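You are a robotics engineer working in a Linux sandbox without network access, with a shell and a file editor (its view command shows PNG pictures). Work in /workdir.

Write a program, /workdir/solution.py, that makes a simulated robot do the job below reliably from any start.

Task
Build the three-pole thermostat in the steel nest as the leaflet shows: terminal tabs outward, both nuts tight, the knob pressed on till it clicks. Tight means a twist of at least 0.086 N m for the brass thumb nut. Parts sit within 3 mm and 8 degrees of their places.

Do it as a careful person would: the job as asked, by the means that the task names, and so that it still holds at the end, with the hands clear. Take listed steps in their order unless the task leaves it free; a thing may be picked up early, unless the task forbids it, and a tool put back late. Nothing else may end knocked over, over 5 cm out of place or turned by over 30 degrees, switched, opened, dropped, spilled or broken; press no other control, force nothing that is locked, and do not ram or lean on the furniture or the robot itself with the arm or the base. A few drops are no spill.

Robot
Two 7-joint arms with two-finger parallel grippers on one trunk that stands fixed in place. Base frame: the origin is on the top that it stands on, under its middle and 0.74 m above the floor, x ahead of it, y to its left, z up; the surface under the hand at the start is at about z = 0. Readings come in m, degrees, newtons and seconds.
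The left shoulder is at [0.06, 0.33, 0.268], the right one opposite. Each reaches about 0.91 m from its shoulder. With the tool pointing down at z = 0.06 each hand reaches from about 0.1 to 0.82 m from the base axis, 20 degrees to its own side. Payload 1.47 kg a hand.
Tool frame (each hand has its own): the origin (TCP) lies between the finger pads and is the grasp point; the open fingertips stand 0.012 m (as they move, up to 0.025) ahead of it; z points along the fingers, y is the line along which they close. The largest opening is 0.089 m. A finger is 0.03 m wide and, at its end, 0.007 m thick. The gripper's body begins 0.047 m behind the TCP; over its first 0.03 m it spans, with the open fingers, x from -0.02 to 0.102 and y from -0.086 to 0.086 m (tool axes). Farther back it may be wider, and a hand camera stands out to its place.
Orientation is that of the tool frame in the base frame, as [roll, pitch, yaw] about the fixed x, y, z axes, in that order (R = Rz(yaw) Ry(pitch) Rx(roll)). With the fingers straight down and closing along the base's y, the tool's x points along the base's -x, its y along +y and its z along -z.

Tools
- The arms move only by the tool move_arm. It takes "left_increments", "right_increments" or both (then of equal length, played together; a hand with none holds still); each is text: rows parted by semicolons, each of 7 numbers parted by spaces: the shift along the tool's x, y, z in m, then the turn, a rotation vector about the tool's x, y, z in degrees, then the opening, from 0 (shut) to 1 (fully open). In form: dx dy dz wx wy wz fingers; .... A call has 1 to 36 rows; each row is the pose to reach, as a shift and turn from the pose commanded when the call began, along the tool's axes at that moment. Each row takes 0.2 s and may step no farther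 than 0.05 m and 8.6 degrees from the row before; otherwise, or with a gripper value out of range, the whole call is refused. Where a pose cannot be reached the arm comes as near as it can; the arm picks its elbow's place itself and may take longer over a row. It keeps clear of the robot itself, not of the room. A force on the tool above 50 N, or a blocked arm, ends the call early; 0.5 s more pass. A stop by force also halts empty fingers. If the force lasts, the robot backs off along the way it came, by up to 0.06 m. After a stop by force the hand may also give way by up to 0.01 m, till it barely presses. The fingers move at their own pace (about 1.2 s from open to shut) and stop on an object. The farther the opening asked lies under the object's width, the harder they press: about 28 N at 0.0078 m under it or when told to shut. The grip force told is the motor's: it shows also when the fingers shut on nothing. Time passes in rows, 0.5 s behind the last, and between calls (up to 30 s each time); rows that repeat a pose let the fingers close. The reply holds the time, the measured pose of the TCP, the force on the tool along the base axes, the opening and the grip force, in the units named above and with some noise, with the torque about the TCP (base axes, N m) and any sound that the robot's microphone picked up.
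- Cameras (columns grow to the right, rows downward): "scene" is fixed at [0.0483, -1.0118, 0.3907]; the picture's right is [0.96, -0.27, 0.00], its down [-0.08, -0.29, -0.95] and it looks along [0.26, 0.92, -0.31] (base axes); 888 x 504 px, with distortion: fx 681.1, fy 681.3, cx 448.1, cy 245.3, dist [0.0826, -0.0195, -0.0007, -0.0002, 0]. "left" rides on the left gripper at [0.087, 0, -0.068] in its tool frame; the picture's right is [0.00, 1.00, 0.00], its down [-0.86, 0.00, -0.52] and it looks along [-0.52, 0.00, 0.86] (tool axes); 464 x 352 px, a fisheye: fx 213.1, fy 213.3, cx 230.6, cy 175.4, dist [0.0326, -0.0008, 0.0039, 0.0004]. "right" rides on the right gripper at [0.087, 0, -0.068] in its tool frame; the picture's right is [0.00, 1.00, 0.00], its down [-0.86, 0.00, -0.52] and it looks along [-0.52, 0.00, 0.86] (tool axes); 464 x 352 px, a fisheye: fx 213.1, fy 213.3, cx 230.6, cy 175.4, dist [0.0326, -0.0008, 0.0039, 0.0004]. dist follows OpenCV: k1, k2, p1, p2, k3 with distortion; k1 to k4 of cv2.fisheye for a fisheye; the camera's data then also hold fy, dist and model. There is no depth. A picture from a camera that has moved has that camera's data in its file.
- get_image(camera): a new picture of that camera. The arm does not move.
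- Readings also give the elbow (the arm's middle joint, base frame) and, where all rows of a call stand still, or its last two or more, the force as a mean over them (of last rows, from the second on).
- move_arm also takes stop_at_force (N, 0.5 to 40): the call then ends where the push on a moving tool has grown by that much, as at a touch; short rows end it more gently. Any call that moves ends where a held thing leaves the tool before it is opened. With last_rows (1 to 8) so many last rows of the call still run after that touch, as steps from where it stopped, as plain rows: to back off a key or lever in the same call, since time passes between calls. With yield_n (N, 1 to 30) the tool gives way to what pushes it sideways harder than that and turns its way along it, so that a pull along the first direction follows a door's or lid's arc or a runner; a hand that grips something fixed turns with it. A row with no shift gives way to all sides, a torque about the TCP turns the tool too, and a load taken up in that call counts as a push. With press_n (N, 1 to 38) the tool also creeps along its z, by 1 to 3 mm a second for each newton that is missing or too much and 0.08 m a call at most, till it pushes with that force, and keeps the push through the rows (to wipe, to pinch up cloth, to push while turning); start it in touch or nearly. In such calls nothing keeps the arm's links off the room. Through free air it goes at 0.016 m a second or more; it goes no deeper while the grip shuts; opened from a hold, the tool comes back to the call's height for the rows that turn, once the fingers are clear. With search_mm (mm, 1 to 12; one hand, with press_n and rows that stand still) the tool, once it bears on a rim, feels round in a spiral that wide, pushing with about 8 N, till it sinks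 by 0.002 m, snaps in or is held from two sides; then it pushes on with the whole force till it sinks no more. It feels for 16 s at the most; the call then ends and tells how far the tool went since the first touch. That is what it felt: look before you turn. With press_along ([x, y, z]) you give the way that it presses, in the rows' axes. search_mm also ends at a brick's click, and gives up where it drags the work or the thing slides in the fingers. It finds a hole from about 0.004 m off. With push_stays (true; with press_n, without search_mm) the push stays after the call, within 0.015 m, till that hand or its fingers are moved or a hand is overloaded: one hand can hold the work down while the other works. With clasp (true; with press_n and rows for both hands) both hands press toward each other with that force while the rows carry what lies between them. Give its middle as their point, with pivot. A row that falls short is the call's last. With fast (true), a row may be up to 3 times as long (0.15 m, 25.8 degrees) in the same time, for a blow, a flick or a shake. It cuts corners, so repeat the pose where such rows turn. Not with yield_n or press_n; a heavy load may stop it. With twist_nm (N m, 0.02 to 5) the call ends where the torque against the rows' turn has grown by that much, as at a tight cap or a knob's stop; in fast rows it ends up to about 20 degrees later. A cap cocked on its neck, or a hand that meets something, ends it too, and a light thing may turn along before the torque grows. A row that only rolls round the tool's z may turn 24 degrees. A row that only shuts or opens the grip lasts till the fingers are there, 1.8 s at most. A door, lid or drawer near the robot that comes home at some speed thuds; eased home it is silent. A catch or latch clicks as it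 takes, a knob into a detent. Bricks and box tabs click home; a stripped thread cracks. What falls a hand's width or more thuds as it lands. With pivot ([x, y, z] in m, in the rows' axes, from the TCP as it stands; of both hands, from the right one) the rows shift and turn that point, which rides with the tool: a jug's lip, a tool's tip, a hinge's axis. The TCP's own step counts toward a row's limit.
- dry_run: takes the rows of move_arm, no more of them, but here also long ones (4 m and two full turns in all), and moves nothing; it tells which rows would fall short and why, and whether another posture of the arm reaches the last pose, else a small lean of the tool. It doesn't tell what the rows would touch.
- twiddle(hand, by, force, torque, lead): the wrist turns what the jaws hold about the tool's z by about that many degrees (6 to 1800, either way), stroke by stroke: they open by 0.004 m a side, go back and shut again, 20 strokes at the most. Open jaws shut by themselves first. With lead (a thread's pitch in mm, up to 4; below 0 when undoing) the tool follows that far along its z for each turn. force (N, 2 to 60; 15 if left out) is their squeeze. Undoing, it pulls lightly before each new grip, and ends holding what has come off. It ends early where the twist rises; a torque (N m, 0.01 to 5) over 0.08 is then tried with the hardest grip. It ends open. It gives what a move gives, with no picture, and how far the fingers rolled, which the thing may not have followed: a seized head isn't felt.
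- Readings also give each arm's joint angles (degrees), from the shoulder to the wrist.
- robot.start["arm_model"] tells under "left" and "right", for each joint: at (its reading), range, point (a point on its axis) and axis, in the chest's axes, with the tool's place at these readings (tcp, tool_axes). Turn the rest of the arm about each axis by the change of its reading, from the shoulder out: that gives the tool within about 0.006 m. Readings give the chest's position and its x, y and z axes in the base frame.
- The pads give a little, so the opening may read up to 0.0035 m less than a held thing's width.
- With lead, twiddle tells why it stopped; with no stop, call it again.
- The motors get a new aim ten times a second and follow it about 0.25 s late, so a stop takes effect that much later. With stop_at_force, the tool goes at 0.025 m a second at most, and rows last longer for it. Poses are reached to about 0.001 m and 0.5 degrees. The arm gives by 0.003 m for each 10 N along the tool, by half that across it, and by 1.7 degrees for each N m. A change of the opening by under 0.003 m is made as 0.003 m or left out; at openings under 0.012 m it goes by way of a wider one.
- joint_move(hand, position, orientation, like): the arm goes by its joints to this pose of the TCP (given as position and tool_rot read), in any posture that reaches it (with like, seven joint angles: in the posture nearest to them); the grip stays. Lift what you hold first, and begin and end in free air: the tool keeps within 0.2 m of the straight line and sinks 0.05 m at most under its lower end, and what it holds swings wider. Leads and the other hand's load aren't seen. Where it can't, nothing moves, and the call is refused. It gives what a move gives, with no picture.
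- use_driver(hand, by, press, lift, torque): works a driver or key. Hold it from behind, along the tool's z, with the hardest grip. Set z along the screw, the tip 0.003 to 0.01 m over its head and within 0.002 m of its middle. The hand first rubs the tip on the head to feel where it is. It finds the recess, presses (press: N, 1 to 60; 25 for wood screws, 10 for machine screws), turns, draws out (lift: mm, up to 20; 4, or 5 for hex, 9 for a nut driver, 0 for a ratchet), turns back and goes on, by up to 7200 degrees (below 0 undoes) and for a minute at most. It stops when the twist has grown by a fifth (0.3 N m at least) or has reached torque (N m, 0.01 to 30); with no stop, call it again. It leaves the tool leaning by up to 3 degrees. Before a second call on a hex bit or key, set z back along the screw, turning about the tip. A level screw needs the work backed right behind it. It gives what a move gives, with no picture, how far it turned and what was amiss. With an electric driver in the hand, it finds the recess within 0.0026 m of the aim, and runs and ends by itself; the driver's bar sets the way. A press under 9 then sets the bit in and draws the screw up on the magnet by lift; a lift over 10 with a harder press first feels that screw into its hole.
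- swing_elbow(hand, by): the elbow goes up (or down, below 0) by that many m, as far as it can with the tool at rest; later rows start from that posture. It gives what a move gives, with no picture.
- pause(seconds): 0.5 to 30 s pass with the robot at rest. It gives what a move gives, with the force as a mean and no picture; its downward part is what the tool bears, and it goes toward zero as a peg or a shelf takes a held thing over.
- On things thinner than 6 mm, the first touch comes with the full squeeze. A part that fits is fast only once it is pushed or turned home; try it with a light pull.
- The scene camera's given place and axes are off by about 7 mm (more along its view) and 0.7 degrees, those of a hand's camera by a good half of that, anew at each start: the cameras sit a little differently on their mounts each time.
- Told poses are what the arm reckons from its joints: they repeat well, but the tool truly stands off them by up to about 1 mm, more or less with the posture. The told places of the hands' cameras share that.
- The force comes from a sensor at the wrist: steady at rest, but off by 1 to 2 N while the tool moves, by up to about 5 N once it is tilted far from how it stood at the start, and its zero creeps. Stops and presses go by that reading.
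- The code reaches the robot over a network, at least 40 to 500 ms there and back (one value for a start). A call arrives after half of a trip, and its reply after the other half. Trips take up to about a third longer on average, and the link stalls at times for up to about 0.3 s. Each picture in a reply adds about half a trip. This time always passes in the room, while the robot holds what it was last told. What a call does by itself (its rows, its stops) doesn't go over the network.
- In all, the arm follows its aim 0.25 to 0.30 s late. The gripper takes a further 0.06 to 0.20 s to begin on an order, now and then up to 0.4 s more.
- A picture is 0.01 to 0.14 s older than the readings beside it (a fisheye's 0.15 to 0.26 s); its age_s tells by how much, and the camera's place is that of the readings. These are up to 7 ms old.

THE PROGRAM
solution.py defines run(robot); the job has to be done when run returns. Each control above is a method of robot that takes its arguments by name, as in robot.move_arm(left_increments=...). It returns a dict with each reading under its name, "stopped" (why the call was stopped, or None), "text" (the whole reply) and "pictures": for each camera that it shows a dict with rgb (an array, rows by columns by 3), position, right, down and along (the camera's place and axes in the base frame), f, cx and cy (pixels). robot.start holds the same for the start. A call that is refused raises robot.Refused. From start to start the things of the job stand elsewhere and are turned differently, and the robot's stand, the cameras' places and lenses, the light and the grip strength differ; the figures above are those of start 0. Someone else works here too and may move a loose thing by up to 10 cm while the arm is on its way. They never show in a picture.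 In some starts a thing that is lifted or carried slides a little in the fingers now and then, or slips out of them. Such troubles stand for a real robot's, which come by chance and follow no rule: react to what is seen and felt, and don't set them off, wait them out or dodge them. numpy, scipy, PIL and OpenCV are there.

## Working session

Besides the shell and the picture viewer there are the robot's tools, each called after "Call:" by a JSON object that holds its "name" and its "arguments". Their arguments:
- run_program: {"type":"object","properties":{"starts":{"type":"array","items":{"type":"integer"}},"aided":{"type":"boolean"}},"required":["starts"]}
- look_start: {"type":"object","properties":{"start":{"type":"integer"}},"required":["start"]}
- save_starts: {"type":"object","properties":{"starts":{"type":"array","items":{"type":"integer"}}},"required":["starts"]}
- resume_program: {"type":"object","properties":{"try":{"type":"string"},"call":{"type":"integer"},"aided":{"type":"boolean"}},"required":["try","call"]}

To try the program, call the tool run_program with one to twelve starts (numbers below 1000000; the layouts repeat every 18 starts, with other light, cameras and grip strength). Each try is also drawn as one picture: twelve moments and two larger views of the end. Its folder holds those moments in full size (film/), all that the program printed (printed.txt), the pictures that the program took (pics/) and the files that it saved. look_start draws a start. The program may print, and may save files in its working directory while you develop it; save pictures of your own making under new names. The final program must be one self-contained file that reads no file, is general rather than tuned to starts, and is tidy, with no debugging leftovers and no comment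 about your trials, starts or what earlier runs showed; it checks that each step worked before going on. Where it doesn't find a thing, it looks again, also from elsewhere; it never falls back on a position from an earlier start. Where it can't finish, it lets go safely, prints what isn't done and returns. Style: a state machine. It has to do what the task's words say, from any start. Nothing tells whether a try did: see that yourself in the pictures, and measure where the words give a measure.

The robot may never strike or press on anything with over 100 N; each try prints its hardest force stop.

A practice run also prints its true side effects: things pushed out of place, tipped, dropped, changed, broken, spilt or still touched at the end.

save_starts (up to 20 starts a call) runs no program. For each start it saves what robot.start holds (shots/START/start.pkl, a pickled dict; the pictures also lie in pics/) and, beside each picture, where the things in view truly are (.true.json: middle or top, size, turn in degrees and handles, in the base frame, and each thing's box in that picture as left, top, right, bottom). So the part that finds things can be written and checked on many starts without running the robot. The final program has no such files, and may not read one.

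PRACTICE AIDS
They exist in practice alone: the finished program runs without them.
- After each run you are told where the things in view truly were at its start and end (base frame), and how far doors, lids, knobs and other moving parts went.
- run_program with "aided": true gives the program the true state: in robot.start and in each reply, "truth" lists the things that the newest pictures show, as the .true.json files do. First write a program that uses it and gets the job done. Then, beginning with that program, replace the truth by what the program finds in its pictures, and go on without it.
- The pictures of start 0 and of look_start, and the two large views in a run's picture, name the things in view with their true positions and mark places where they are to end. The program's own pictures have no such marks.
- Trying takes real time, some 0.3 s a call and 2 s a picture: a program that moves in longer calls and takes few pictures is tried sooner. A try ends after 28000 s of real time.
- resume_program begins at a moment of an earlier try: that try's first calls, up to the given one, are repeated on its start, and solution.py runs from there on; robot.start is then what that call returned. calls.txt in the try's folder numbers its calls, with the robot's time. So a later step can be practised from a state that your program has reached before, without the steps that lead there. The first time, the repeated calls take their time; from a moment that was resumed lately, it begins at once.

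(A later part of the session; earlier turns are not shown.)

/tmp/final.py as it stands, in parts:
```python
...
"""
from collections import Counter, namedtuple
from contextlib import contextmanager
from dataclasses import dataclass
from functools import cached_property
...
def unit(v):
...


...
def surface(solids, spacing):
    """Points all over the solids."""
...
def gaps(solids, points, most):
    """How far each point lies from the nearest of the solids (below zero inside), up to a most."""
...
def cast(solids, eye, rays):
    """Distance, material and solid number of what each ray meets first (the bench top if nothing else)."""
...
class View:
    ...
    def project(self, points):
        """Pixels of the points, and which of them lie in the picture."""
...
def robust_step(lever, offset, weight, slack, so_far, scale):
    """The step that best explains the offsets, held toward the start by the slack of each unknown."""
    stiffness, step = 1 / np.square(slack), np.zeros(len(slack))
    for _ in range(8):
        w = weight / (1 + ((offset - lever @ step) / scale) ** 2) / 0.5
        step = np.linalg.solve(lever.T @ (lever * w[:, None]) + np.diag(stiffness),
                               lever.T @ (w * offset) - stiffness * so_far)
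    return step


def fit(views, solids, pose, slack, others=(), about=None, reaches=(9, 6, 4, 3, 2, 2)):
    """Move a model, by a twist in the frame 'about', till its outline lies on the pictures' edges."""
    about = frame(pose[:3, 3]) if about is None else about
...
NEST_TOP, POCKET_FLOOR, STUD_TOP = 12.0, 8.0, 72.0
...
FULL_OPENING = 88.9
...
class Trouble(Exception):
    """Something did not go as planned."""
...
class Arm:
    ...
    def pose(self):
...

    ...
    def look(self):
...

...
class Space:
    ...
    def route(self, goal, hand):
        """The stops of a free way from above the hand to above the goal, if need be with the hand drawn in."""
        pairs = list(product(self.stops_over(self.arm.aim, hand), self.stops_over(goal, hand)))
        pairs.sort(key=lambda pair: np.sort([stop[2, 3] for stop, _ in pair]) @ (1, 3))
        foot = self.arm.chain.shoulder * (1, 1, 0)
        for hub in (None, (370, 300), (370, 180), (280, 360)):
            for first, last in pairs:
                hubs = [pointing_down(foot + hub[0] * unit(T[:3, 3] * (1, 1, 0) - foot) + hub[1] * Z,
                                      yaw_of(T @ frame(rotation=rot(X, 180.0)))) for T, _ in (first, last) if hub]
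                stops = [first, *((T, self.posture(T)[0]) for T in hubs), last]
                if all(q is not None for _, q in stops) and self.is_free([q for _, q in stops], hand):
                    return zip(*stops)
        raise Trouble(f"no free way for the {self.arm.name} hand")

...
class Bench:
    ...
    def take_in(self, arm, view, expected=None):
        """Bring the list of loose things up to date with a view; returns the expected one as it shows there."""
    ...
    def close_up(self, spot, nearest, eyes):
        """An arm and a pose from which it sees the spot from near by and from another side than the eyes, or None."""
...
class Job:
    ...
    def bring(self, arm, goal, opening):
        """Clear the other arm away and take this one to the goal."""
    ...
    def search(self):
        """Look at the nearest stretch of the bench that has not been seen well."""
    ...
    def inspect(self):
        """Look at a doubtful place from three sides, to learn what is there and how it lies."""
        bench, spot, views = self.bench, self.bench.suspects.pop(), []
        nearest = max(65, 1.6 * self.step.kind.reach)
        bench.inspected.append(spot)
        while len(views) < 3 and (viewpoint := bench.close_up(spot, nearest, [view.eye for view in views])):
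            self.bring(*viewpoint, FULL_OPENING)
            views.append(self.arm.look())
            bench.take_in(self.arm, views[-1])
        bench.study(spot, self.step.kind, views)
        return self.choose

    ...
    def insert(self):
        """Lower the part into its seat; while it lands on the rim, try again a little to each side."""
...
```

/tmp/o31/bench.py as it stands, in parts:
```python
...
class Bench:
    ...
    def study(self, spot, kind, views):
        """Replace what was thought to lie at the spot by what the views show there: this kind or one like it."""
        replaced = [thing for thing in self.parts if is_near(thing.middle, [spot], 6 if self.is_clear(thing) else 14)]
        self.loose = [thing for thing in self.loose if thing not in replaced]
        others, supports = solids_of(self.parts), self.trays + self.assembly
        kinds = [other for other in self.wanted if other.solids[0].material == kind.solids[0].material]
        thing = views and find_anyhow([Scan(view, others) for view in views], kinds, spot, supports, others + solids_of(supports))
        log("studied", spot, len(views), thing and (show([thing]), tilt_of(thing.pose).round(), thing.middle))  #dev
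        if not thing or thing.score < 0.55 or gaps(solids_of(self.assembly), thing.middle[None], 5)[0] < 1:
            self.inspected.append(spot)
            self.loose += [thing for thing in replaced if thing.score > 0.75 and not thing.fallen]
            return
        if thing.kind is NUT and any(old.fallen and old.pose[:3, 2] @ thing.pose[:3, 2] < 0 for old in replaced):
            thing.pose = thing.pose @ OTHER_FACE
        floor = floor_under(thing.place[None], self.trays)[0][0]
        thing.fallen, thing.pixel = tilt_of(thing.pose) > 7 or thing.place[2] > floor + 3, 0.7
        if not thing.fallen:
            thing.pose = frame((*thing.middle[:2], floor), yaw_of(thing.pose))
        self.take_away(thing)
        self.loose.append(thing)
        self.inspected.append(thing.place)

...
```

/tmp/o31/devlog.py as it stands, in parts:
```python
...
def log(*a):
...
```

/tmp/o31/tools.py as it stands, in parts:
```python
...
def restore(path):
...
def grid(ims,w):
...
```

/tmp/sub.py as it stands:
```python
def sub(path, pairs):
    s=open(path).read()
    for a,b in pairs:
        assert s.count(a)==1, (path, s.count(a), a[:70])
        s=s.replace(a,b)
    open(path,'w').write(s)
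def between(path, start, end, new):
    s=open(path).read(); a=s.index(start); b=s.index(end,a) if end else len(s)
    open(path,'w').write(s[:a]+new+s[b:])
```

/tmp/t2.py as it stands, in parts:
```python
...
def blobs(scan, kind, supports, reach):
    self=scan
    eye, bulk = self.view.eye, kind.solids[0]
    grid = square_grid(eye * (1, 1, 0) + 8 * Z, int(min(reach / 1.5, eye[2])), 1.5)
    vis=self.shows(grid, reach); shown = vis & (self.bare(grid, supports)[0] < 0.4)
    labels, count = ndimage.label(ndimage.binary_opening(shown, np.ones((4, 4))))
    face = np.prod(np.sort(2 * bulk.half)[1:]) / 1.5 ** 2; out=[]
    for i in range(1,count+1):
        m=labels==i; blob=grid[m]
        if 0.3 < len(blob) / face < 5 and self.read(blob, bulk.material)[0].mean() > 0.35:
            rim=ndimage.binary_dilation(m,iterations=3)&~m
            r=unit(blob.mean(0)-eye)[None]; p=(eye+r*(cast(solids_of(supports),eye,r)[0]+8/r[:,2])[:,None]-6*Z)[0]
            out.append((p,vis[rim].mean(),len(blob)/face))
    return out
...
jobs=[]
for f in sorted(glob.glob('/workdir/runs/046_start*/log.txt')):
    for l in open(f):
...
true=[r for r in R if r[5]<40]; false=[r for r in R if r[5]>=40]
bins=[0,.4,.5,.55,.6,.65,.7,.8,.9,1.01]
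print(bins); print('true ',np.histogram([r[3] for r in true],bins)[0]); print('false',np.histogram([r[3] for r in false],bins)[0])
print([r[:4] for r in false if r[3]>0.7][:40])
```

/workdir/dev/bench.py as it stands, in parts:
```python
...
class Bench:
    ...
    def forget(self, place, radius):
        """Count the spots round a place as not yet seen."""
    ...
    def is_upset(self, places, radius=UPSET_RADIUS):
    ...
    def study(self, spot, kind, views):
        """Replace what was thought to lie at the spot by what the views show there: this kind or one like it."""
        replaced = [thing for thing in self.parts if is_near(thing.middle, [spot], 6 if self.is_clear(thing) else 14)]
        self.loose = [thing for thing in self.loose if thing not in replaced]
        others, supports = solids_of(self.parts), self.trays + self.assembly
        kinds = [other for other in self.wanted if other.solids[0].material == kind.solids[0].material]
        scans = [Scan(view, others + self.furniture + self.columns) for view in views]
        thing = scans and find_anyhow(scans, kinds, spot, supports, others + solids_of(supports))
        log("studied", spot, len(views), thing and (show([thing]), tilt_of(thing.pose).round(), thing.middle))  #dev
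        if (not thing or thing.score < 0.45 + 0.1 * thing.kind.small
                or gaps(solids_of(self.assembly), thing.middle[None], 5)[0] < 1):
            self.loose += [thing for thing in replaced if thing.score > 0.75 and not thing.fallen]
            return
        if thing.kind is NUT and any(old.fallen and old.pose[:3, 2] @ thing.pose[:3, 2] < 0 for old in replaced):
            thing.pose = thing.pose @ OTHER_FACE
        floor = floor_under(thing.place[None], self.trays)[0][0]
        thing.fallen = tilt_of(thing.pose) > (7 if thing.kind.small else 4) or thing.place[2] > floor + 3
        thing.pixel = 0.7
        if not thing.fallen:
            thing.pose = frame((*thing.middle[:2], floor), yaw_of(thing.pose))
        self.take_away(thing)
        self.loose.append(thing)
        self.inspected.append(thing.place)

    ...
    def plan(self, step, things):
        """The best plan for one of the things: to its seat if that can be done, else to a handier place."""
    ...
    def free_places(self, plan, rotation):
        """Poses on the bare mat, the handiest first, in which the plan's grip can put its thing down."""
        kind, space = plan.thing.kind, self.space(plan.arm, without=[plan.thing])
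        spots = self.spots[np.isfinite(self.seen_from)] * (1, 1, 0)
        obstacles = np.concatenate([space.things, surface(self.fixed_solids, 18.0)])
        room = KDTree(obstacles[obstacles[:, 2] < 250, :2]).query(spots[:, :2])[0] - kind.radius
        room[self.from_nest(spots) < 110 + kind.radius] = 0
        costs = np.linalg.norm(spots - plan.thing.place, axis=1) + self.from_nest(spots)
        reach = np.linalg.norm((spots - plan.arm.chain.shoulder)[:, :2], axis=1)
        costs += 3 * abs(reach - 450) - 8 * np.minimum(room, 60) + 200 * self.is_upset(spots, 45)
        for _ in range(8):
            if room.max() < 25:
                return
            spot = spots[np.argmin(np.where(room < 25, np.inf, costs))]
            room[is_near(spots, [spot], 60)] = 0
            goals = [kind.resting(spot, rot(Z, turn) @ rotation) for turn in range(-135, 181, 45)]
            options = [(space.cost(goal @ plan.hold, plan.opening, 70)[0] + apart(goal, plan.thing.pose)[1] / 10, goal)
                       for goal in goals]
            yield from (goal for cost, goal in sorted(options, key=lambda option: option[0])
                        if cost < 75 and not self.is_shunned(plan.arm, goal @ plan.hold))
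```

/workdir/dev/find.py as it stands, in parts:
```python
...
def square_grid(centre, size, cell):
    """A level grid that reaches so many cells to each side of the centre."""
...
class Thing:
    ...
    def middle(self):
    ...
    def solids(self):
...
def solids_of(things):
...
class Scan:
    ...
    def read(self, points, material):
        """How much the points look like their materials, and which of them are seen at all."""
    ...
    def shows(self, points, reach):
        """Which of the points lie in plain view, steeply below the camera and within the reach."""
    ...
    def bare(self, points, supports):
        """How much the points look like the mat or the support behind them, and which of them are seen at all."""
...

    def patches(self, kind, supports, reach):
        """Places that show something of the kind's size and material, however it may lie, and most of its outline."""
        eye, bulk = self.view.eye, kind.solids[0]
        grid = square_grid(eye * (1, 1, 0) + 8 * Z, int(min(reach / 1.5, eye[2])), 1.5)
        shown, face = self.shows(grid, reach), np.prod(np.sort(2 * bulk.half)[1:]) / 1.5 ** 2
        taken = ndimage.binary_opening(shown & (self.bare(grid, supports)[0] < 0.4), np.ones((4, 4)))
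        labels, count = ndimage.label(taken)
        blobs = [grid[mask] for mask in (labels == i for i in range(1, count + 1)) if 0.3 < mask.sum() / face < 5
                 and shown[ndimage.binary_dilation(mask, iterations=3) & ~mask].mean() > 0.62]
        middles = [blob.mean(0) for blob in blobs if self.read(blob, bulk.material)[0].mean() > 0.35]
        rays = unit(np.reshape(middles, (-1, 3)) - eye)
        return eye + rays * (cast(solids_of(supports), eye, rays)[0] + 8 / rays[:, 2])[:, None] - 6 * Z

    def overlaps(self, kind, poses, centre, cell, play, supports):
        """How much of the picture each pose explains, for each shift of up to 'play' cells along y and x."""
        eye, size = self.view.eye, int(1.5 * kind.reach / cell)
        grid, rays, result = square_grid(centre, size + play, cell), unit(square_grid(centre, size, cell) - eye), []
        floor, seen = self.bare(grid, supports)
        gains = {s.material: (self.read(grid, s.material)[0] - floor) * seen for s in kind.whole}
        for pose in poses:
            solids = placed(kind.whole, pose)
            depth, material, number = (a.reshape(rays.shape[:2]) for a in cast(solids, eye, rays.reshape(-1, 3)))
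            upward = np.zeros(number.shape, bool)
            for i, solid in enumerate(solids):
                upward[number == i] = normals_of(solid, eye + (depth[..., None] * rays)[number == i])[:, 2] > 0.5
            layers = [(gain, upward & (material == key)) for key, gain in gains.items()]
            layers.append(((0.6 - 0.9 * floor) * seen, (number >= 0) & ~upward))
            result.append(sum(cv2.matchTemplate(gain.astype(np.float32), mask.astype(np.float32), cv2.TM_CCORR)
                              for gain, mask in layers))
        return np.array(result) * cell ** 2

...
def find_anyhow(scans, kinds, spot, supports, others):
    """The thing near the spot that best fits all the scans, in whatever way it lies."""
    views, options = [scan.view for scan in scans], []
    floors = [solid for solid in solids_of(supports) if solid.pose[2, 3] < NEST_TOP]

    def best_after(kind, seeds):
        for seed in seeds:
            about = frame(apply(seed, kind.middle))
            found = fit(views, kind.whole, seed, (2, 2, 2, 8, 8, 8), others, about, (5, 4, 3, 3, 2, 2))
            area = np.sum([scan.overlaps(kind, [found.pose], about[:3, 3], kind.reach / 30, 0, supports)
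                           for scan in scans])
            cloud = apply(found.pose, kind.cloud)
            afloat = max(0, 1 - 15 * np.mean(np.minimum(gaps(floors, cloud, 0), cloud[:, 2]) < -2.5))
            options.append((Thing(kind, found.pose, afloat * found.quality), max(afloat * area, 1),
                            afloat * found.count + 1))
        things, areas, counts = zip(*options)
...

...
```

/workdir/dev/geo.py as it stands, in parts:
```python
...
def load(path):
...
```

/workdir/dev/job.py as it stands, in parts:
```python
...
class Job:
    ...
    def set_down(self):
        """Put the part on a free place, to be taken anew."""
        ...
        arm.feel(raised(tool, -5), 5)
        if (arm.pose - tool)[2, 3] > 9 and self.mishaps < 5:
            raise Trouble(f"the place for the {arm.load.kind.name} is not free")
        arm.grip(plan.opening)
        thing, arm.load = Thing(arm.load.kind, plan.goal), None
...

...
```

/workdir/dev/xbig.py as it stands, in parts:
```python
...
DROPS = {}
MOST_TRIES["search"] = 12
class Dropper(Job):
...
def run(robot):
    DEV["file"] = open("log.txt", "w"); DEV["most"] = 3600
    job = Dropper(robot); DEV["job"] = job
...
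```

```bash
cd /workdir/dev; export OMP_NUM_THREADS=1; PYTHONPATH=/tmp python - <<'E'
from sub import *
sub('find.py',[("""    floors = [solid for solid in solids_of(supports) if solid.pose[2, 3] < NEST_TOP]

    def best_after(kind, seeds):
""","""
    def best_after(kind, seeds):
        floors = [solid for solid in solids_of(supports) if solid.pose[2, 3] < NEST_TOP or not kind.small]
"""),
('''    """The thing near the spot that best fits all the scans, in whatever way it lies."""''',
'''    """The thing near the spot that best fits all the scans, in whatever way it lies. It cannot sink into what
    bears it, except that a small one may sit in a pocket."""''')])
sub('bench.py',[("""        if (not thing or thing.score < 0.45 + 0.1 * thing.kind.small
                or gaps(solids_of(self.assembly), thing.middle[None], 5)[0] < 1):
""","""        if not thing or thing.score < 0.55 or gaps(solids_of(self.assembly), thing.middle[None], 5)[0] < 1:
"""),
("200 * self.is_upset(spots, 45)","200 * self.is_upset(spots, 30 + 1.5 * kind.radius)")])
sub('job.py',[("""        if (arm.pose - tool)[2, 3] > 9 and self.mishaps < 5:
""","""        if (arm.pose - tool)[2, 3] > 9 and self.mishaps < 5:
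            self.bench.forget(plan.goal[:3, 3], 2 * arm.load.kind.radius + 30)
""")])
E
python tstudy.py 047 0/540 0/559 | sed 's/(body, [^)]*), //; s/(yoke, [^)]*), //; s/old.*NEW//' | cut -c1-200; W=170 ./ls.sh 047_start2 176 | head -20;  W=150 ./ls.sh 047_start1 640 | head -50
```

```text
0 540 073 [322, -188, 29]  [] true [(caps, [334, -149, 64], 0), (brac, [310, -220, 45], 58), (nut, [334, -255, 5], 0)] 23s
0 559 077 [315, -219, -1]  [(brac, [312, -213, 40], 59, 0.7)] true [(brac, [310, -220, 45], 58), (nut, [334, -255, 5], 0)] 22s
176 lies [ 0.38 0.12 0. -0. 0. -0.06] 0.96 620
180 width 62.90 tool off [ 0.98 -0.17 -6.35 0.4 0.5 -0.26]
180 TROUBLE the fingers did not get hold of the body
184 true tilted [('body', [489, -359, 42], 8)]
184 suspects [[484.0, -340.0, -1.0]]
184 plan right body(490,-357,3|0.71) (8.5, 32, 35.0, 0.0) 22.50 cost 26.75 None [ 453.93 -497.77 0. 0. 0. 2.91] leans 0.00 0.00
195 studied [ 488.72 -357.83 0. ] 3 ('body(492,-355,3|0.93)', 8.0, ([ 491.26, -356.54, 15.97]))
195 plan right body*(492,-355,3|0.93) (53.9, 0, 0.0, 0.0) 62.90 cost 46.35 None [ 454.87 -296.7 3.09 5.74 -0.43 2.74] leans -10.00 -15.00
198 lies [ 0.6 0.14 0. -0. -0. -0.1 ] 0.95 561
203 width 55.10 tool off [ 0.59 0.15 -1. -0.02 -0. -0.12]
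208 TROUBLE the place for the body is not free
214 TROUBLE the place for the body is not free
220 TROUBLE the place for the body is not free
227 TROUBLE the place for the body is not free
246 studied [ 454.88 -301.95 0. ] 3 ('body(455,-298,92|0.93)', 0.0, ([ 454.88, -298.43, 17.63]))
246 plan right body*(455,-298,92|0.93) (53.9, 0, 0.0, 0.0) 62.90 cost 27.21 None [ 534.48 -378.08 0.2 0.1 -0.25 91.98] leans -0.00 -0.00
248 lies [ 0.42 -0.39 0. 0. -0. -0.03] 0.98 626
251 width 63.20 tool off [ 0.51 -3.58 -16.57 1.3 0.3 -0.06]
251 TROUBLE the fingers did not get hold of the body
255 suspects [[484.0, -340.0, -1.0], [469.0, -298.0, -1.0]]
649 studied [ 357.79 -136.3 -1. ] 3 ('caps(340,-109,-104|0.20)', 39.0, ([ 345.16, -109.16, 61.78]))
654 suspects [[40.0, -131.0, -1.0], [351.0, -57.0, 29.0]]
662 studied [351.45 -57.25 29.21] 3 ('caps(350,-58,-122|0.84)', 48.0, ([355.58, -59.97, 47.94]))
662 plan right nut(285,11,0|0.64) (16, 2.5, 0.0, 8) 30 cost 54.86 None [451.98 -84.66 0. 0. 0. 0. ] leans 0.00 0.00
665 plan right caps*(350,-58,-122|0.84) (32.1, 0, 0.0, 0.0) 41.10 cost 85.59 None [ 492.68 -404.43 0.4 -1.48 -3.22 102.55] leans 10.00 -35.00
668 lies [-0.45 0. 0. -0. -0. -0.24] 0.88 343
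672 width 31.70 tool off [-0.12 0.31 -0.17 0.06 0.1 0.23]
689 width 32.30 tool off [ 0.17 -0.4 -0.41 0. 0.1 0.24]
710 width 39.90 tool off [-0.03 0.51 -0.05 0.1 0.1 0.19]
712 DROPPING bracket 69 96.20 [ 370.93 -129.84 122.17]
714 TROUBLE let go on purpose
718 true tilted [('caps', [343, -61, 68], 60), ('brac', [387, -112, 24], 30)]
718 suspects [[373.0, -108.0, 14.0], [36.0, -87.0, -1.0]]
724 TROUBLE no free way for the right hand
728 suspects [[373.0, -108.0, 14.0], [278.0, -58.0, 7.0]]
728 TROUBLE no free way for the right hand
732 suspects [[373.0, -108.0, 14.0]]
732 TROUBLE no free way for the right hand
748 plan right brac(380,-116,75|0.63) (6, 16, 0.0, 0.0) 20 cost 55.57 None [ 412.19 -284.7 0. 0. 0. 74.59] leans 0.00 0.00
778 suspects [[232.0, -87.0, -1.0]]
778 plan right brac(379,-113,81|0.64) (6, 16, 0.0, 0.0) 20 cost 56.63 None [ 412.19 -284.7 0. 0. 0. 80.59] leans 0.00 0.00
797 true tilted [('caps', [365, -70, 43], 33), ('brac', [390, -113, 24], 30)]
797 studied [ 379.9 -110.69 0. ] 3 ('brac(380,-110,75|0.81)', 29.0, ([ 383.81, -111.12, 16.6 ]))
797 plan right brac*(380,-110,75|0.81) (86.0, 0, 0.0, 0.0) 88.90 cost 71.43 None [ 412.25 -284.77 0.3 -0.64 -0.27 29.83] leans 20.00 -10.00
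801 lies [ 1.24 -0.08 0. 0. 0. -3.3 ] 0.87 186
804 width 88.80 tool off [ 2. 0.74 -10.25 -0.63 0.2 0.07]
804 TROUBLE the fingers did not get hold of the bracket
808 true tilted [('caps', [364, -72, 42], 34), ('brac', [388, -116, 24], 30)]
808 suspects [[232.0, -87.0, -1.0], [380.0, -108.0, -1.0], [353.0, -73.0, 40.0]]
816 studied [352.8 -73.12 39.99] 3 ('caps(358,-71,-76|0.80)', 34.0, ([362.38, -72.42, 42.76]))
828 studied [ 379.64 -107.88 -1. ] 3 ('brac(382,-110,74|0.51)', 13.0, ([ 383.13, -111.03, 12.89]))
828 plan right brac*(382,-110,74|0.51) (39.6, 0, 0.0, 0.0) 48.60 cost 69.24 None [ 412.32 -284.93 1.48 -2.04 1.21 118.53] leans 10.00 5.00
833 lies [-1.13 -2.46 0. -0. -0. 0.24] 0.56 117
836 width 49.20 tool off [ 2.57 -0.06 -13.71 0.56 0.48 0.05]
836 TROUBLE the fingers did not get hold of the bracket
840 true tilted [('caps', [364, -73, 43], 34), ('brac', [388, -116, 24], 30)]
840 suspects [[232.0, -87.0, -1.0], [380.0, -105.0, -1.0], [70.0, -87.0, -1.0], [354.0, -73.0, 40.0]]
849 studied [353.91 -72.99 39.99] 3 ('caps(358,-72,-75|0.76)', 35.0, ([362.61, -73.17, 42.9 ]))
870 studied [ 69.98 -87.18 -1. ] 3 ('caps(25,-52,73|0.09)', 34.0, ([ 26.53, -55.67, 32.77]))
870 TROUBLE no free way for the left hand
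874 suspects [[232.0, -87.0, -1.0], [356.0, -133.0, -1.0], [278.0, -56.0, 7.0]]
888 studied [278.17 -55.6 6.79] 3 ('brac(314,-96,-117|0.16)', 144.0, ([317.39, -92.74, 26.21]))
888 plan left caps*(358,-72,-75|0.76) (32.1, 0, 0.0, 0.0) 41.10 cost 48.54 None [ 132.01 -125.04 0.04 -0.18 -0.44 -164.85] leans 0.00 -35.00
891 lies [-0.51 0.26 0. -0. -0. 0.2 ] 0.86 363
895 width 32.00 tool off [ 0.31 -0.19 -0.06 -0.2 -0.3 0.21]
910 TROUBLE the left hand does not get there
913 true tilted [('brac', [388, -116, 24], 30)]
913 suspects [[232.0, -87.0, -1.0], [356.0, -133.0, -1.0], [134.0, -151.0, -1.0]]
928 studied [ 132.44 -125.17 0. ] 3 ('caps(133,-125,-166|0.78)', 0.0, ([ 132.58, -125.3 , 6.2 ]))
940 width 32.30 tool off [-0.07 -0.28 0.09 0.1 0. -0.08]
```

```bash
cd /workdir/dev; export OMP_NUM_THREADS=1; cat > /tmp/t3.py <<'E'
import sys; sys.path.insert(0,'/workdir/dev')
from tools import *
import re
ims=[]
for d,call in (('047_start1',654),('047_start1',718),('047_start1',840),('046_start0',None),('046_start13',None),('046_start4',None)):
    L=open(f'/workdir/runs/{d}/log.txt').read().split('\n'); pic=None
    for l in L:
        m=re.search(r'picture (\S+)',l)
        if m: pic=m.group(1)
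        m=re.search(r'suspects (\[\[.*\]\])',l)
        if m and (call is None or int(l.split()[0])==call):
            S=np.array(eval(m.group(1))); S=S[(S[:,0]<140)&(S[:,0]>0)&(abs(S[:,1])<260)]
            if len(S):
                v=restore(f'/workdir/runs/{d}/{pic}.pkl'); im=np.ascontiguousarray((255*(v.rgb/255)**0.75).astype(np.uint8)[...,::-1])
                for p in v.project(surface(v.furniture[:3],12))[0][v.project(surface(v.furniture[:3],12))[1]]: cv2.circle(im,tuple(int(x) for x in p),1,(255,0,0),-1)
                for p in v.project(S+8*Z)[0]: cv2.circle(im,tuple(int(x) for x in p),9,(0,0,255),1)
                ims.append(np.ascontiguousarray(im[::-1,::-1])); break
cv2.imwrite('/tmp/a.png',grid(ims,3))
E
python /tmp/t3.py
```

```text
(no output)
```

View /tmp/a.png

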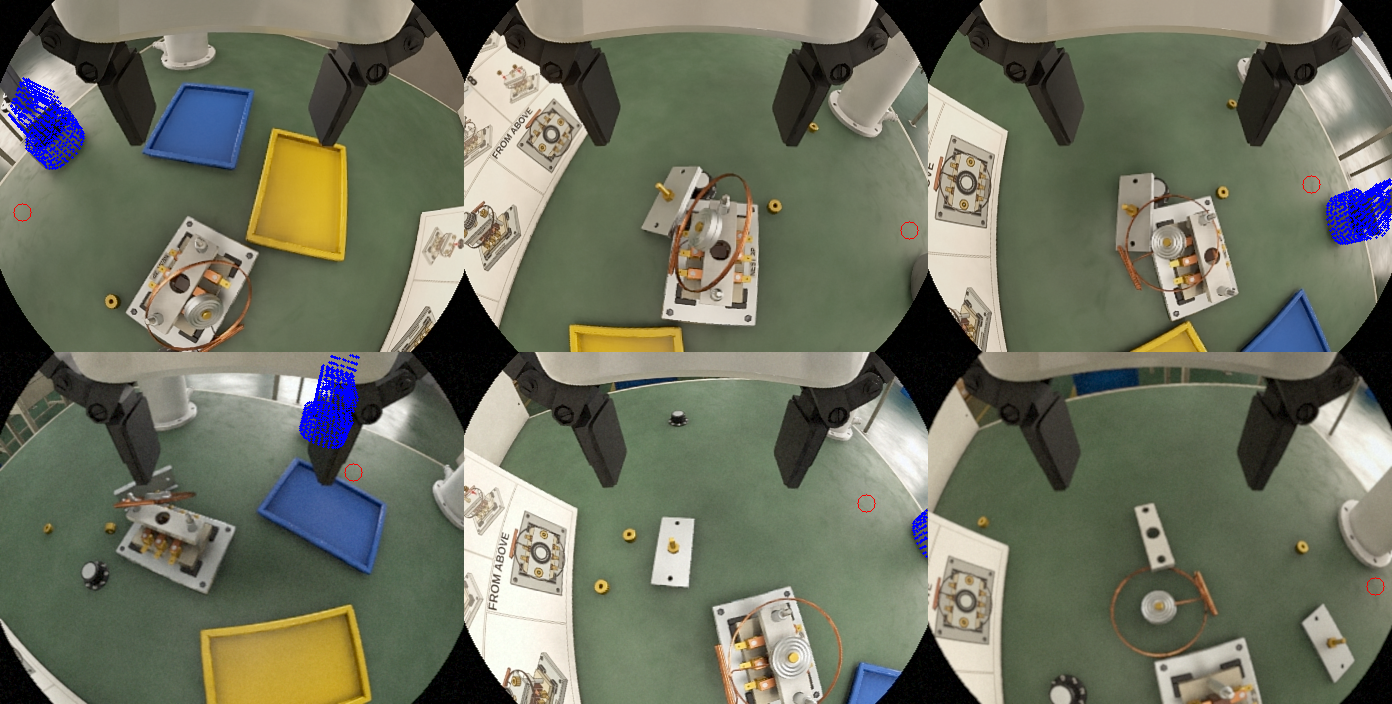

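```bash
cd /workdir/dev; export OMP_NUM_THREADS=1; python - <<'E'
s=open('/tmp/t2.py').read()
s=s.replace("vis=self.shows(grid, reach); shown = vis & (self.bare(grid, supports)[0] < 0.4)","vis=self.shows(grid, reach); bare=self.bare(grid, supports)[0]; shown = vis & (bare < 0.4)")
s=s.replace("out.append((p,vis[rim].mean(),len(blob)/face))","out.append((p,float((vis*bare)[rim].mean()-bare[m].mean()),len(blob)/face))")
s=s.replace("046_start*","04[67]_start*").replace("bins=[0,.4,.5,.55,.6,.65,.7,.8,.9,1.01]","bins=[-1,.1,.2,.25,.3,.35,.4,.45,.5,.6,.7,1.01]")
s=s.replace("print([r[:4] for r in false if r[3]>0.7][:40])","print([r[:4] for r in true if r[3]<0.4]); print('low x',np.histogram([r[3] for r in false if r[2][0]<140],bins)[0])")
open('/tmp/t2.py','w').write(s)
E
python /tmp/t2.py | sed "s/_start/:/g; s/'//g; s/_search//g; s/_survey/v/g" | cut -c1-1200
```

```text
[-1, 0.1, 0.2, 0.25, 0.3, 0.35, 0.4, 0.45, 0.5, 0.6, 0.7, 1.01]
true  [  0   0   0   1   0   4   2   4  19  43 110]
false [81 13  5  6  7 15 11  5 21 35 74]
[(046:0/129, caps, [266, -200, -1], 0.36), (046:1/128, caps, [345, -134, -1], 0.39), (046:13/123, caps, [474, -18, -1], 0.39), (046:5/019v, body, [512, 7, 14], 0.39), (047:1/113, caps, [386, -138, -1], 0.28)]
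low x [64 12  5  3  0  9  8  1 11 13  3]
```

```bash
cd /workdir/dev; export OMP_NUM_THREADS=1; grep -n "class Trouble" -B2 -A6 arm.py; PYTHONPATH=/tmp python - <<'E'
from sub import *
between('find.py','    def patches(self, kind, supports, reach):','    def overlaps(','''    def patches(self, kind, supports, reach):
        """Places that show something of the kind's size and material, however it may lie, with a clear outline."""
        eye, bulk = self.view.eye, kind.solids[0]
        grid = square_grid(eye * (1, 1, 0) + 8 * Z, int(min(reach / 1.5, eye[2])), 1.5)
        shown, bare = self.shows(grid, reach), self.bare(grid, supports)[0]
        labels, count = ndimage.label(ndimage.binary_opening(shown & (bare < 0.4), np.ones((4, 4))))
        face, middles = np.prod(np.sort(2 * bulk.half)[1:]) / 1.5 ** 2, []
        for blob in (labels == i for i in range(1, count + 1)):
            if 0.3 < blob.sum() / face < 5 and self.read(grid[blob], bulk.material)[0].mean() > 0.35:
                rim = ndimage.binary_dilation(blob, iterations=3) & ~blob
                if (shown * bare)[rim].mean() - bare[blob].mean() > 0.34:
                    middles.append(grid[blob].mean(0))
        rays = unit(np.reshape(middles, (-1, 3)) - eye)
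        return eye + rays * (cast(solids_of(supports), eye, rays)[0] + 8 / rays[:, 2])[:, None] - 6 * Z

''')
E
grep -n "== inspect\|TROUBLE\|route\|posture\|SLANT" /workdir/runs/047_start1/log.txt | awk '$2>=716 && $2<=736' | cut -c1-170;  grep -h "does not get there" -B7 /workdir/runs/047_start{1,7}/log.txt | cut -c1-170
```

```text
7-
8-
9:class Trouble(Exception):
10-    """Something did not go as planned."""
11-
12-
13-class Link:
14-    """The robot, its newest readings and what it has heard."""
15-
986: 718 1849.1 == inspect capsule
987: 718 1849.1 route right [353. -94. 159.] [ 36. -87. 211.] [ 96. -47.  -0. 158.  -0.  69.  16.]
996: 724 1862.7 TROUBLE no free way for the right hand
1003: 728 1870.8 == inspect capsule
1004: 728 1870.8 TROUBLE no free way for the right hand
1011: 732 1878.2 == inspect capsule
1012: 732 1878.2 TROUBLE no free way for the right hand
1021: 736 1885.6 route right [ 36. -87. 146.] [ 132. -125.  168.] [ 71. -53.  -1. 168.  -0.  66.   4.]
 906 2441.6       q [ 63. -20.  13. 131.  26.  48.  73.]
 907 2444.8       q [ 68. -14.  10. 124.  16.  57.  20.]
 908 2447.7       q [ 71.  -9.   8. 116.   8.  66. -31.]
 908 2447.7       ~ move_arm {} z 301.3 F [-0.6, 0.3, 0.3] w 46.9 ['left hand out of reach, approached as far as the arm can: row 10 (row 10: the arm would meet the other
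 909 2448.7       ~ move_arm {} z 301.3 F [-1.1, 0.4, 0.3] w 46.9 ['left hand out of reach, approached as far as the arm can: row 1 (row 1: the arm would meet the other a
 909 2448.7 posture off by [-7. -5.  5.  8.  8. -9. 53.] (12.743733513731966, 57.975634931522876)
 910 2449.7       ~ move_arm {} z 301.3 F [-1.1, 0.5, 0.5] w 46.9 ['left hand out of reach, approached as far as the arm can: row 1 (row 1: the arm would meet the other a
 910 2449.7 TROUBLE the left hand does not get there
--
 600 1367.4 route left [ 172. -175.   78.] [ 164. -184.  226.] [ 81.  11.  -3. 104.   1.  65. -12.]
 602 1372.5       q [ 95.  17. -19. 111.   6.  53.  52.]
 602 1372.5       ~ move_arm {} z 143.3 F [-0.6, 0.0, -1.6] w 40.0 ['left hand out of reach, approached as far as the arm can: row 10 (row 10: the arm would meet the othe
 603 1373.4       ~ move_arm {} z 143.2 F [-0.6, 0.0, -1.2] w 40.0 ['left hand out of reach, approached as far as the arm can: row 1 (row 1: the arm would meet the other 
 603 1373.4 posture off by [ 14.   6. -16.   7.   6. -12.  64.] (83.14030070543511, 67.92860864062955)
 603 1373.4 swing refused joint_move was refused: it found no way there; nothing moved
 604 1374.5       ~ move_arm {} z 143.2 F [-0.6, 0.1, -1.7] w 40.0 ['left hand out of reach, approached as far as the arm can: row 1 (row 1: the arm would meet the other 
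 604 1374.5 TROUBLE the left hand does not get there
```

```bash
cd /workdir/dev; cat arm.py
```

```text
from kinds import *
from devlog import *

FULL_OPENING = 88.9
LONGEST_STEP, FREE_STEP, CARRYING_STEP = 48.0, 35.0, 16.0
GIVE = 0.5


class Trouble(Exception):
    """Something did not go as planned."""


class Link:
    """The robot, its newest readings and what it has heard."""

    def __init__(self, robot):
        self.robot, self.latest, self.sounds = robot, robot.start, []

    def call(self, control, **arguments):
        """Use one of the robot's controls; returns why it was stopped, or None."""
        try:
            self.latest = getattr(self.robot, control)(**arguments)
        except self.robot.Refused as refusal:
            raise Trouble(f"{control} was refused: {refusal}") from None
        self.sounds += [line for line in self.latest["text"].splitlines() if line.startswith("heard")]
        log_call(self, control, arguments)  #dev
        return self.latest["stopped"]

    def heard(self, sound):
        return any(sound in line for line in self.sounds)


def apart(a, b):
    """The distance and the angle between two poses."""
    twist = to_twist(inv(a) @ b)
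    return np.linalg.norm(twist[:3]), np.linalg.norm(twist[3:])


def line(start, end, step):
    """Evenly spaced poses that lead from the start to the end."""
    distance, angle = apart(start, end)
    count, twist = int(max(distance / step, angle / 7)) + 1, to_twist(inv(start) @ end)
    return [start @ from_twist(twist * k / count) for k in range(1, count + 1)]


class Arm:
    """One arm with its gripper and camera. 'load' is the thing it holds, posed in the tool's frame."""

    def __init__(self, link, name):
        start = link.robot.start
        self.link, self.name, self.first_picture = link, name, start["pictures"][name]
        self.chain = Chain(start["arm_model"][name], np.array(start["chest position"]) * 1000)
        u, _, vt = np.linalg.svd(np.array([self.first_picture[axis] for axis in ("right", "down", "along")]).T)
        self.mount = inv(self.pose) @ frame(np.array(self.first_picture["position"]) * 1000, rotation=u @ vt)
        self.aim, self.opening, self.load = self.pose, FULL_OPENING, None
        self.column, self.rest, self.parked = column_model(*self.chain.shoulder), self.joints, True

    def reading(self, key):
        return np.array(self.link.latest[f"{self.name}_{key}"], float)

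    @property
    def pose(self):
        turn = Rotation.from_euler("xyz", self.reading("tool_rot"), degrees=True)
        return frame(self.reading("position") * 1000, rotation=turn.as_matrix())

    @property
    def joints(self):
        return self.reading("joint angles")

    @property
    def width(self):
        return float(self.reading("gripper_width")) * 1000

    @property
    def force(self):
        return self.reading("wrist_force")

    def limbs(self, joints):
        """The upper arm, the forearm with its outward bulges at both ends, and the wrist as solids."""
        links, points = self.chain.links(joints), self.chain.points
        elbow, wrist, flange = (apply(links[j], points[j]) for j in (3, 4, 6))
        shoulder, along = points[0] + 170 * unit(elbow - points[0]), unit(wrist - elbow)
        upper, lower = (np.sign(points[0, 1]) * links[j][:3, 1] for j in (3, 4))
        return [rod("unknown", 130, shoulder, elbow + 60 * unit(elbow - shoulder)),
                rod("unknown", 95, elbow + 62 * upper - 45 * along, elbow + 62 * upper + 130 * along),
                rod("unknown", 80, wrist + 48 * lower - 110 * along, wrist + 48 * lower + 35 * along),
                rod("unknown", 140, elbow, wrist + 45 * along), rod("unknown", 130, wrist, flange)]

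    def solids(self, joints):
        return self.column + self.limbs(joints) + placed(hand_volume(FULL_OPENING), self.chain.forward(joints))

    def follow(self, poses, **options):
        """Play the poses as rows; returns why the motion was stopped, or None."""
        for first in range(0, len(poses), 22):
            rows, before = line(self.aim, poses[first], LONGEST_STEP) + poses[first + 1:first + 22], self.aim
            numbers = [[*(to_twist(inv(before) @ T) / (1000, 1000, 1000, 1, 1, 1)), self.opening / FULL_OPENING]
                       for T in rows]
            text = ";".join(" ".join(f"{value:.5f}" for value in row) for row in numbers)
            stopped = self.link.call("move_arm", **{f"{self.name}_increments": text}, **options)
            if stopped and "row's line" not in stopped:
                self.aim = self.pose
                return stopped
            if stopped or "press_n" in options:
                way = unit((rows[-1] - before)[:3, 3]) if stopped else before[:3, 2]
                self.aim = frame(way * (way @ (self.pose - before)[:3, 3])) @ before
                return stopped
            self.aim = rows[-1]
            if apart(before, self.aim)[0] > 3:
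                self.track()
        return None

    def track(self):
        """Rows count from the commanded pose, which is not told: keep the idea of it near the readings."""
        distance, angle = apart(self.aim, self.pose)
        gain = 0.3 if distance < 2.2 and angle < 1.5 else 1.0
        self.aim = self.aim @ from_twist(gain * to_twist(inv(self.aim) @ self.pose))

    def move(self, poses):
        """Play the poses through free air and come to rest."""
        stopped = self.follow(poses + poses[-1:] * 2)
        if stopped:
            raise Trouble(stopped)

    def go(self, target):
        self.move(line(self.aim, target, CARRYING_STEP if self.load else FREE_STEP))

    def feel(self, target, force, step=1.5):
        """Move slowly to the target, or till the push has grown by the force; tells whether it touched."""
        return self.follow(line(self.aim, target, step) + [target], stop_at_force=force) is not None

    def press(self, force):
        """Push along the fingers for a moment and ease off again; returns the pose under the push."""
        self.follow([self.aim] * 4, press_n=force)
        pushed, eased = self.pose, self.aim
        self.aim = eased @ frame(GIVE * force * Z)
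        self.follow([eased] * 2)
        return pushed

    def grip(self, opening):
        self.opening = float(np.clip(opening, 0, FULL_OPENING))
        self.follow([self.aim] * 3)

    def use(self, control, **arguments):
        """Use a control that leaves the hand at a pose of its own choosing."""
        stopped = self.link.call(control, hand=self.name, **arguments)
        self.aim = self.pose
        return stopped

    def lift_elbow(self, posture):
        """Rows leave the elbow to the arm, which lets it sink to one side: bring it up to where the posture has it."""
        planned, actual = (apply(self.chain.links(q)[3], self.chain.points[3])[2] for q in (posture, self.joints))
        if planned > actual + 15:
            log("elbow", planned - actual, self.joints.round())  #dev
            stopped = self.link.call("swing_elbow", hand=self.name, by=float(planned - actual) / 1000)
            log("elbow now", stopped, self.joints.round(), apart(self.aim, self.pose))  #dev
            if stopped:
                raise Trouble(stopped)
            self.track()

    def swing(self, target, posture):
        """Go by the joints to a posture at the target; tells whether the robot knew a way there."""
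        angles = Rotation.from_matrix(target[:3, :3]).as_euler("xyz", degrees=True)
        try:
            stopped = self.use("joint_move", position=(target[:3, 3] / 1000).tolist(), orientation=angles.tolist(),
                               like=posture.tolist())
        except Trouble as t:  #dev
            log("swing refused", t)  #dev
            return False  #dev
        except Trouble:
            return False
        if stopped:
            raise Trouble(stopped)
        self.aim = target
        self.track()
        return True

    def turn_wrist(self, angle):
        """Turn the last joint and no other."""
        posture = self.joints + (0, 0, 0, 0, 0, 0, angle)
        self.swing(self.aim @ inv(self.chain.forward(self.joints)) @ self.chain.forward(posture), posture)

    def view_of(self, picture):
        return View(picture, self.pose, self.mount, finger_model(self.width) + knuckle_model(self.width))

    def look(self):
        reply = self.link.robot.get_image(camera=self.name)
        view = self.view_of(reply["pictures"][self.name])
        keep(view, self, reply.get("truth"))  #dev
        return view

    def calibrate(self, background):
        """Find how the camera sits on its mount from the fingers' outline at three openings."""
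        views, twist = [], np.zeros(6)
        for opening in (FULL_OPENING, 56, 24):
            self.grip(opening)
            views.append((self.look(), self.width))
        for reach in (14, 10, 7, 5, 4, 3, 2, 2):
            levers, measures = [], []
            for view, width in views:
                view.pose = view.tool @ self.mount @ from_twist(twist)
                view.hand = placed(knuckle_model(width), view.tool)
                edges = visible_edges(view, placed(finger_model(width), view.tool), background)
                measures.append(measure(view, edges, reach))
                levers.append(-leverage(edges, view.pose))
            offset, weight = np.hstack(measures)
            twist += robust_step(np.vstack(levers), offset, weight, (4, 4, 4, 0.3, 0.3, 0.3), twist, 0.25 * reach)
        log("cal", self.name, twist, np.mean((abs(offset) < 1) & (weight > 0.1)), len(offset))  #dev
        if np.mean((abs(offset) < 1) & (weight > 0.1)) < 0.7:
            raise Trouble(f"the {self.name} camera does not show the fingers clearly")
        self.mount = self.mount @ from_twist(twist)
        views[-1][0].hand += placed(finger_model(self.width), self.pose)
        return views[-1][0]
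```

```bash
cd /workdir/dev; export OMP_NUM_THREADS=1; PYTHONPATH=/tmp python - <<'E'
from sub import *
sub('arm.py',[('''    """Something did not go as planned."""
''','''    """Something did not go as planned."""


class NoWay(Trouble):
    """No free way leads to where a hand should go, so it has stayed where it was."""
''')])
sub('space.py',[('raise Trouble(f"no free way','raise NoWay(f"no free way')])
sub('job.py',[('''        while len(views) < 3 and (viewpoint := bench.close_up(spot, nearest, [view.eye for view in views])):
            self.bring(*viewpoint, FULL_OPENING)
            views.append(self.arm.look())
            bench.take_in(self.arm, views[-1])
''','''        for _ in range(8):
            viewpoint = len(views) < 3 and bench.close_up(spot, nearest, [view.eye for view in views])
            if not viewpoint:
                break
            with suppress(NoWay):
                self.bring(*viewpoint, FULL_OPENING)
                views.append(self.arm.look())
                bench.take_in(self.arm, views[-1])
'''),("from collections import Counter\n","from collections import Counter\nfrom contextlib import suppress\n")])
sub('bench.py',[("""        costs += 3 * abs(reach - 450) - 8 * np.minimum(room, 60) + 200 * self.is_upset(spots, 30 + 1.5 * kind.radius)
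""","""        costs += 3 * abs(reach - 450) + 5 * np.maximum(230 - spots[:, 0], 0) - 8 * np.minimum(room, 60)
        costs += 200 * self.is_upset(spots, 30 + 1.5 * kind.radius)
""")])
E
cat build.py | head -70; python build.py final /tmp/final.py; head -32 /tmp/final.py
```

```text
"""python build.py [final | exp MODULE]"""
import sys,re
mode=sys.argv[1] if len(sys.argv)>1 else 'dev'
mods='kin devlog vis parts find kinds arm space steps bench job'.split()
TITLES=dict(kin='Geometry and kinematics',vis='Solids, and fitting their outlines to pictures',parts='The shapes of the parts, the hand and the furniture',
  find='Finding things in a picture',arm='Moving one arm',space='Keeping clear of things',steps="The leaflet's steps and the grips for them",
  bench='What lies where, and how to fetch it',job='The job')
HEAD='''"""Build the three-pole thermostat in the steel nest.

The hand cameras find the nest, the leaflet and the parts by fitting models of their shapes to the pictures. Each part
is then fetched, lined up over its seat by sight, lowered into it by touch and checked, in the leaflet's order.
The class Job at the end is the state machine. Lengths are in millimetres, angles in degrees, forces in newtons,
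and poses are 4 x 4 matrices in the base frame.
"""
'''
if mode=='final': mods.remove('devlog')
if mode=='exp': mods.append(sys.argv[2])
imports=[];body=[]
for m in mods:
    keep=[]
    for l in open(f'/workdir/dev/{m}.py').read().split('\n'):
        if re.match(r'from \w+ import \*',l) or mode=='final' and l.endswith('#dev'): continue
        if re.match(r'(import |from \S+ import )',l):
            if l not in imports: imports.append(l)
            continue
        keep.append(l)
    text='\n'.join(keep).strip('\n')
    if m in TITLES: text=('# ---- %s '%TITLES[m]).ljust(120,'-')+'\n\n'+text
    body.append(text)
if mode=='final':
    imports=['from collections import Counter, namedtuple','from contextlib import contextmanager','from dataclasses import dataclass','from functools import cached_property','from itertools import chain, islice, product','',
             'import cv2','import numpy as np','from scipy import ndimage','from scipy.spatial import KDTree','from scipy.spatial.transform import Rotation']
else: body.insert(0,'RESUME = None')
open(sys.argv[2] if mode=='final' and len(sys.argv)>2 else '/workdir/solution.py','w').write(HEAD+'\n'.join(imports)+'\n\n'+'\n\n\n'.join(body)+'\n')
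"""Build the three-pole thermostat in the steel nest.

The hand cameras find the nest, the leaflet and the parts by fitting models of their shapes to the pictures. Each part
is then fetched, lined up over its seat by sight, lowered into it by touch and checked, in the leaflet's order.
The class Job at the end is the state machine. Lengths are in millimetres, angles in degrees, forces in newtons,
and poses are 4 x 4 matrices in the base frame.
"""
from collections import Counter, namedtuple
from contextlib import contextmanager
from dataclasses import dataclass
from functools import cached_property
from itertools import chain, islice, product

import cv2
import numpy as np
from scipy import ndimage
from scipy.spatial import KDTree
from scipy.spatial.transform import Rotation

# ---- Geometry and kinematics -----------------------------------------------------------------------------------------

X, Y, Z = np.eye(3)


def unit(v):
    return v / (np.linalg.norm(v, axis=-1, keepdims=True) + 1e-12)


def dot(a, b):
    return np.sum(a * b, axis=-1)
```

```bash
cd /workdir/dev; export OMP_NUM_THREADS=1; sed -i "s/'from contextlib import contextmanager'/'from contextlib import contextmanager, suppress'/" build.py; python build.py final /tmp/final.py && python /tmp/lint.py /tmp/final.py | head -5; sed -i 's/MOST_TRIES\["search"\] = 12/MOST_TRIES["search"] = 16/; s/DEV\["most"\] = 3600/DEV["most"] = 5000/' xbig.py; sed -i 's/DEV.get(.cpu.,0)>120/DEV.get("cpu",0)>200/' devlog.py; python build.py exp xbig
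```

```text
unused top []
unused methods []
unused attrs {'__doc__'}
undefined top side
long [] lines 2360
```

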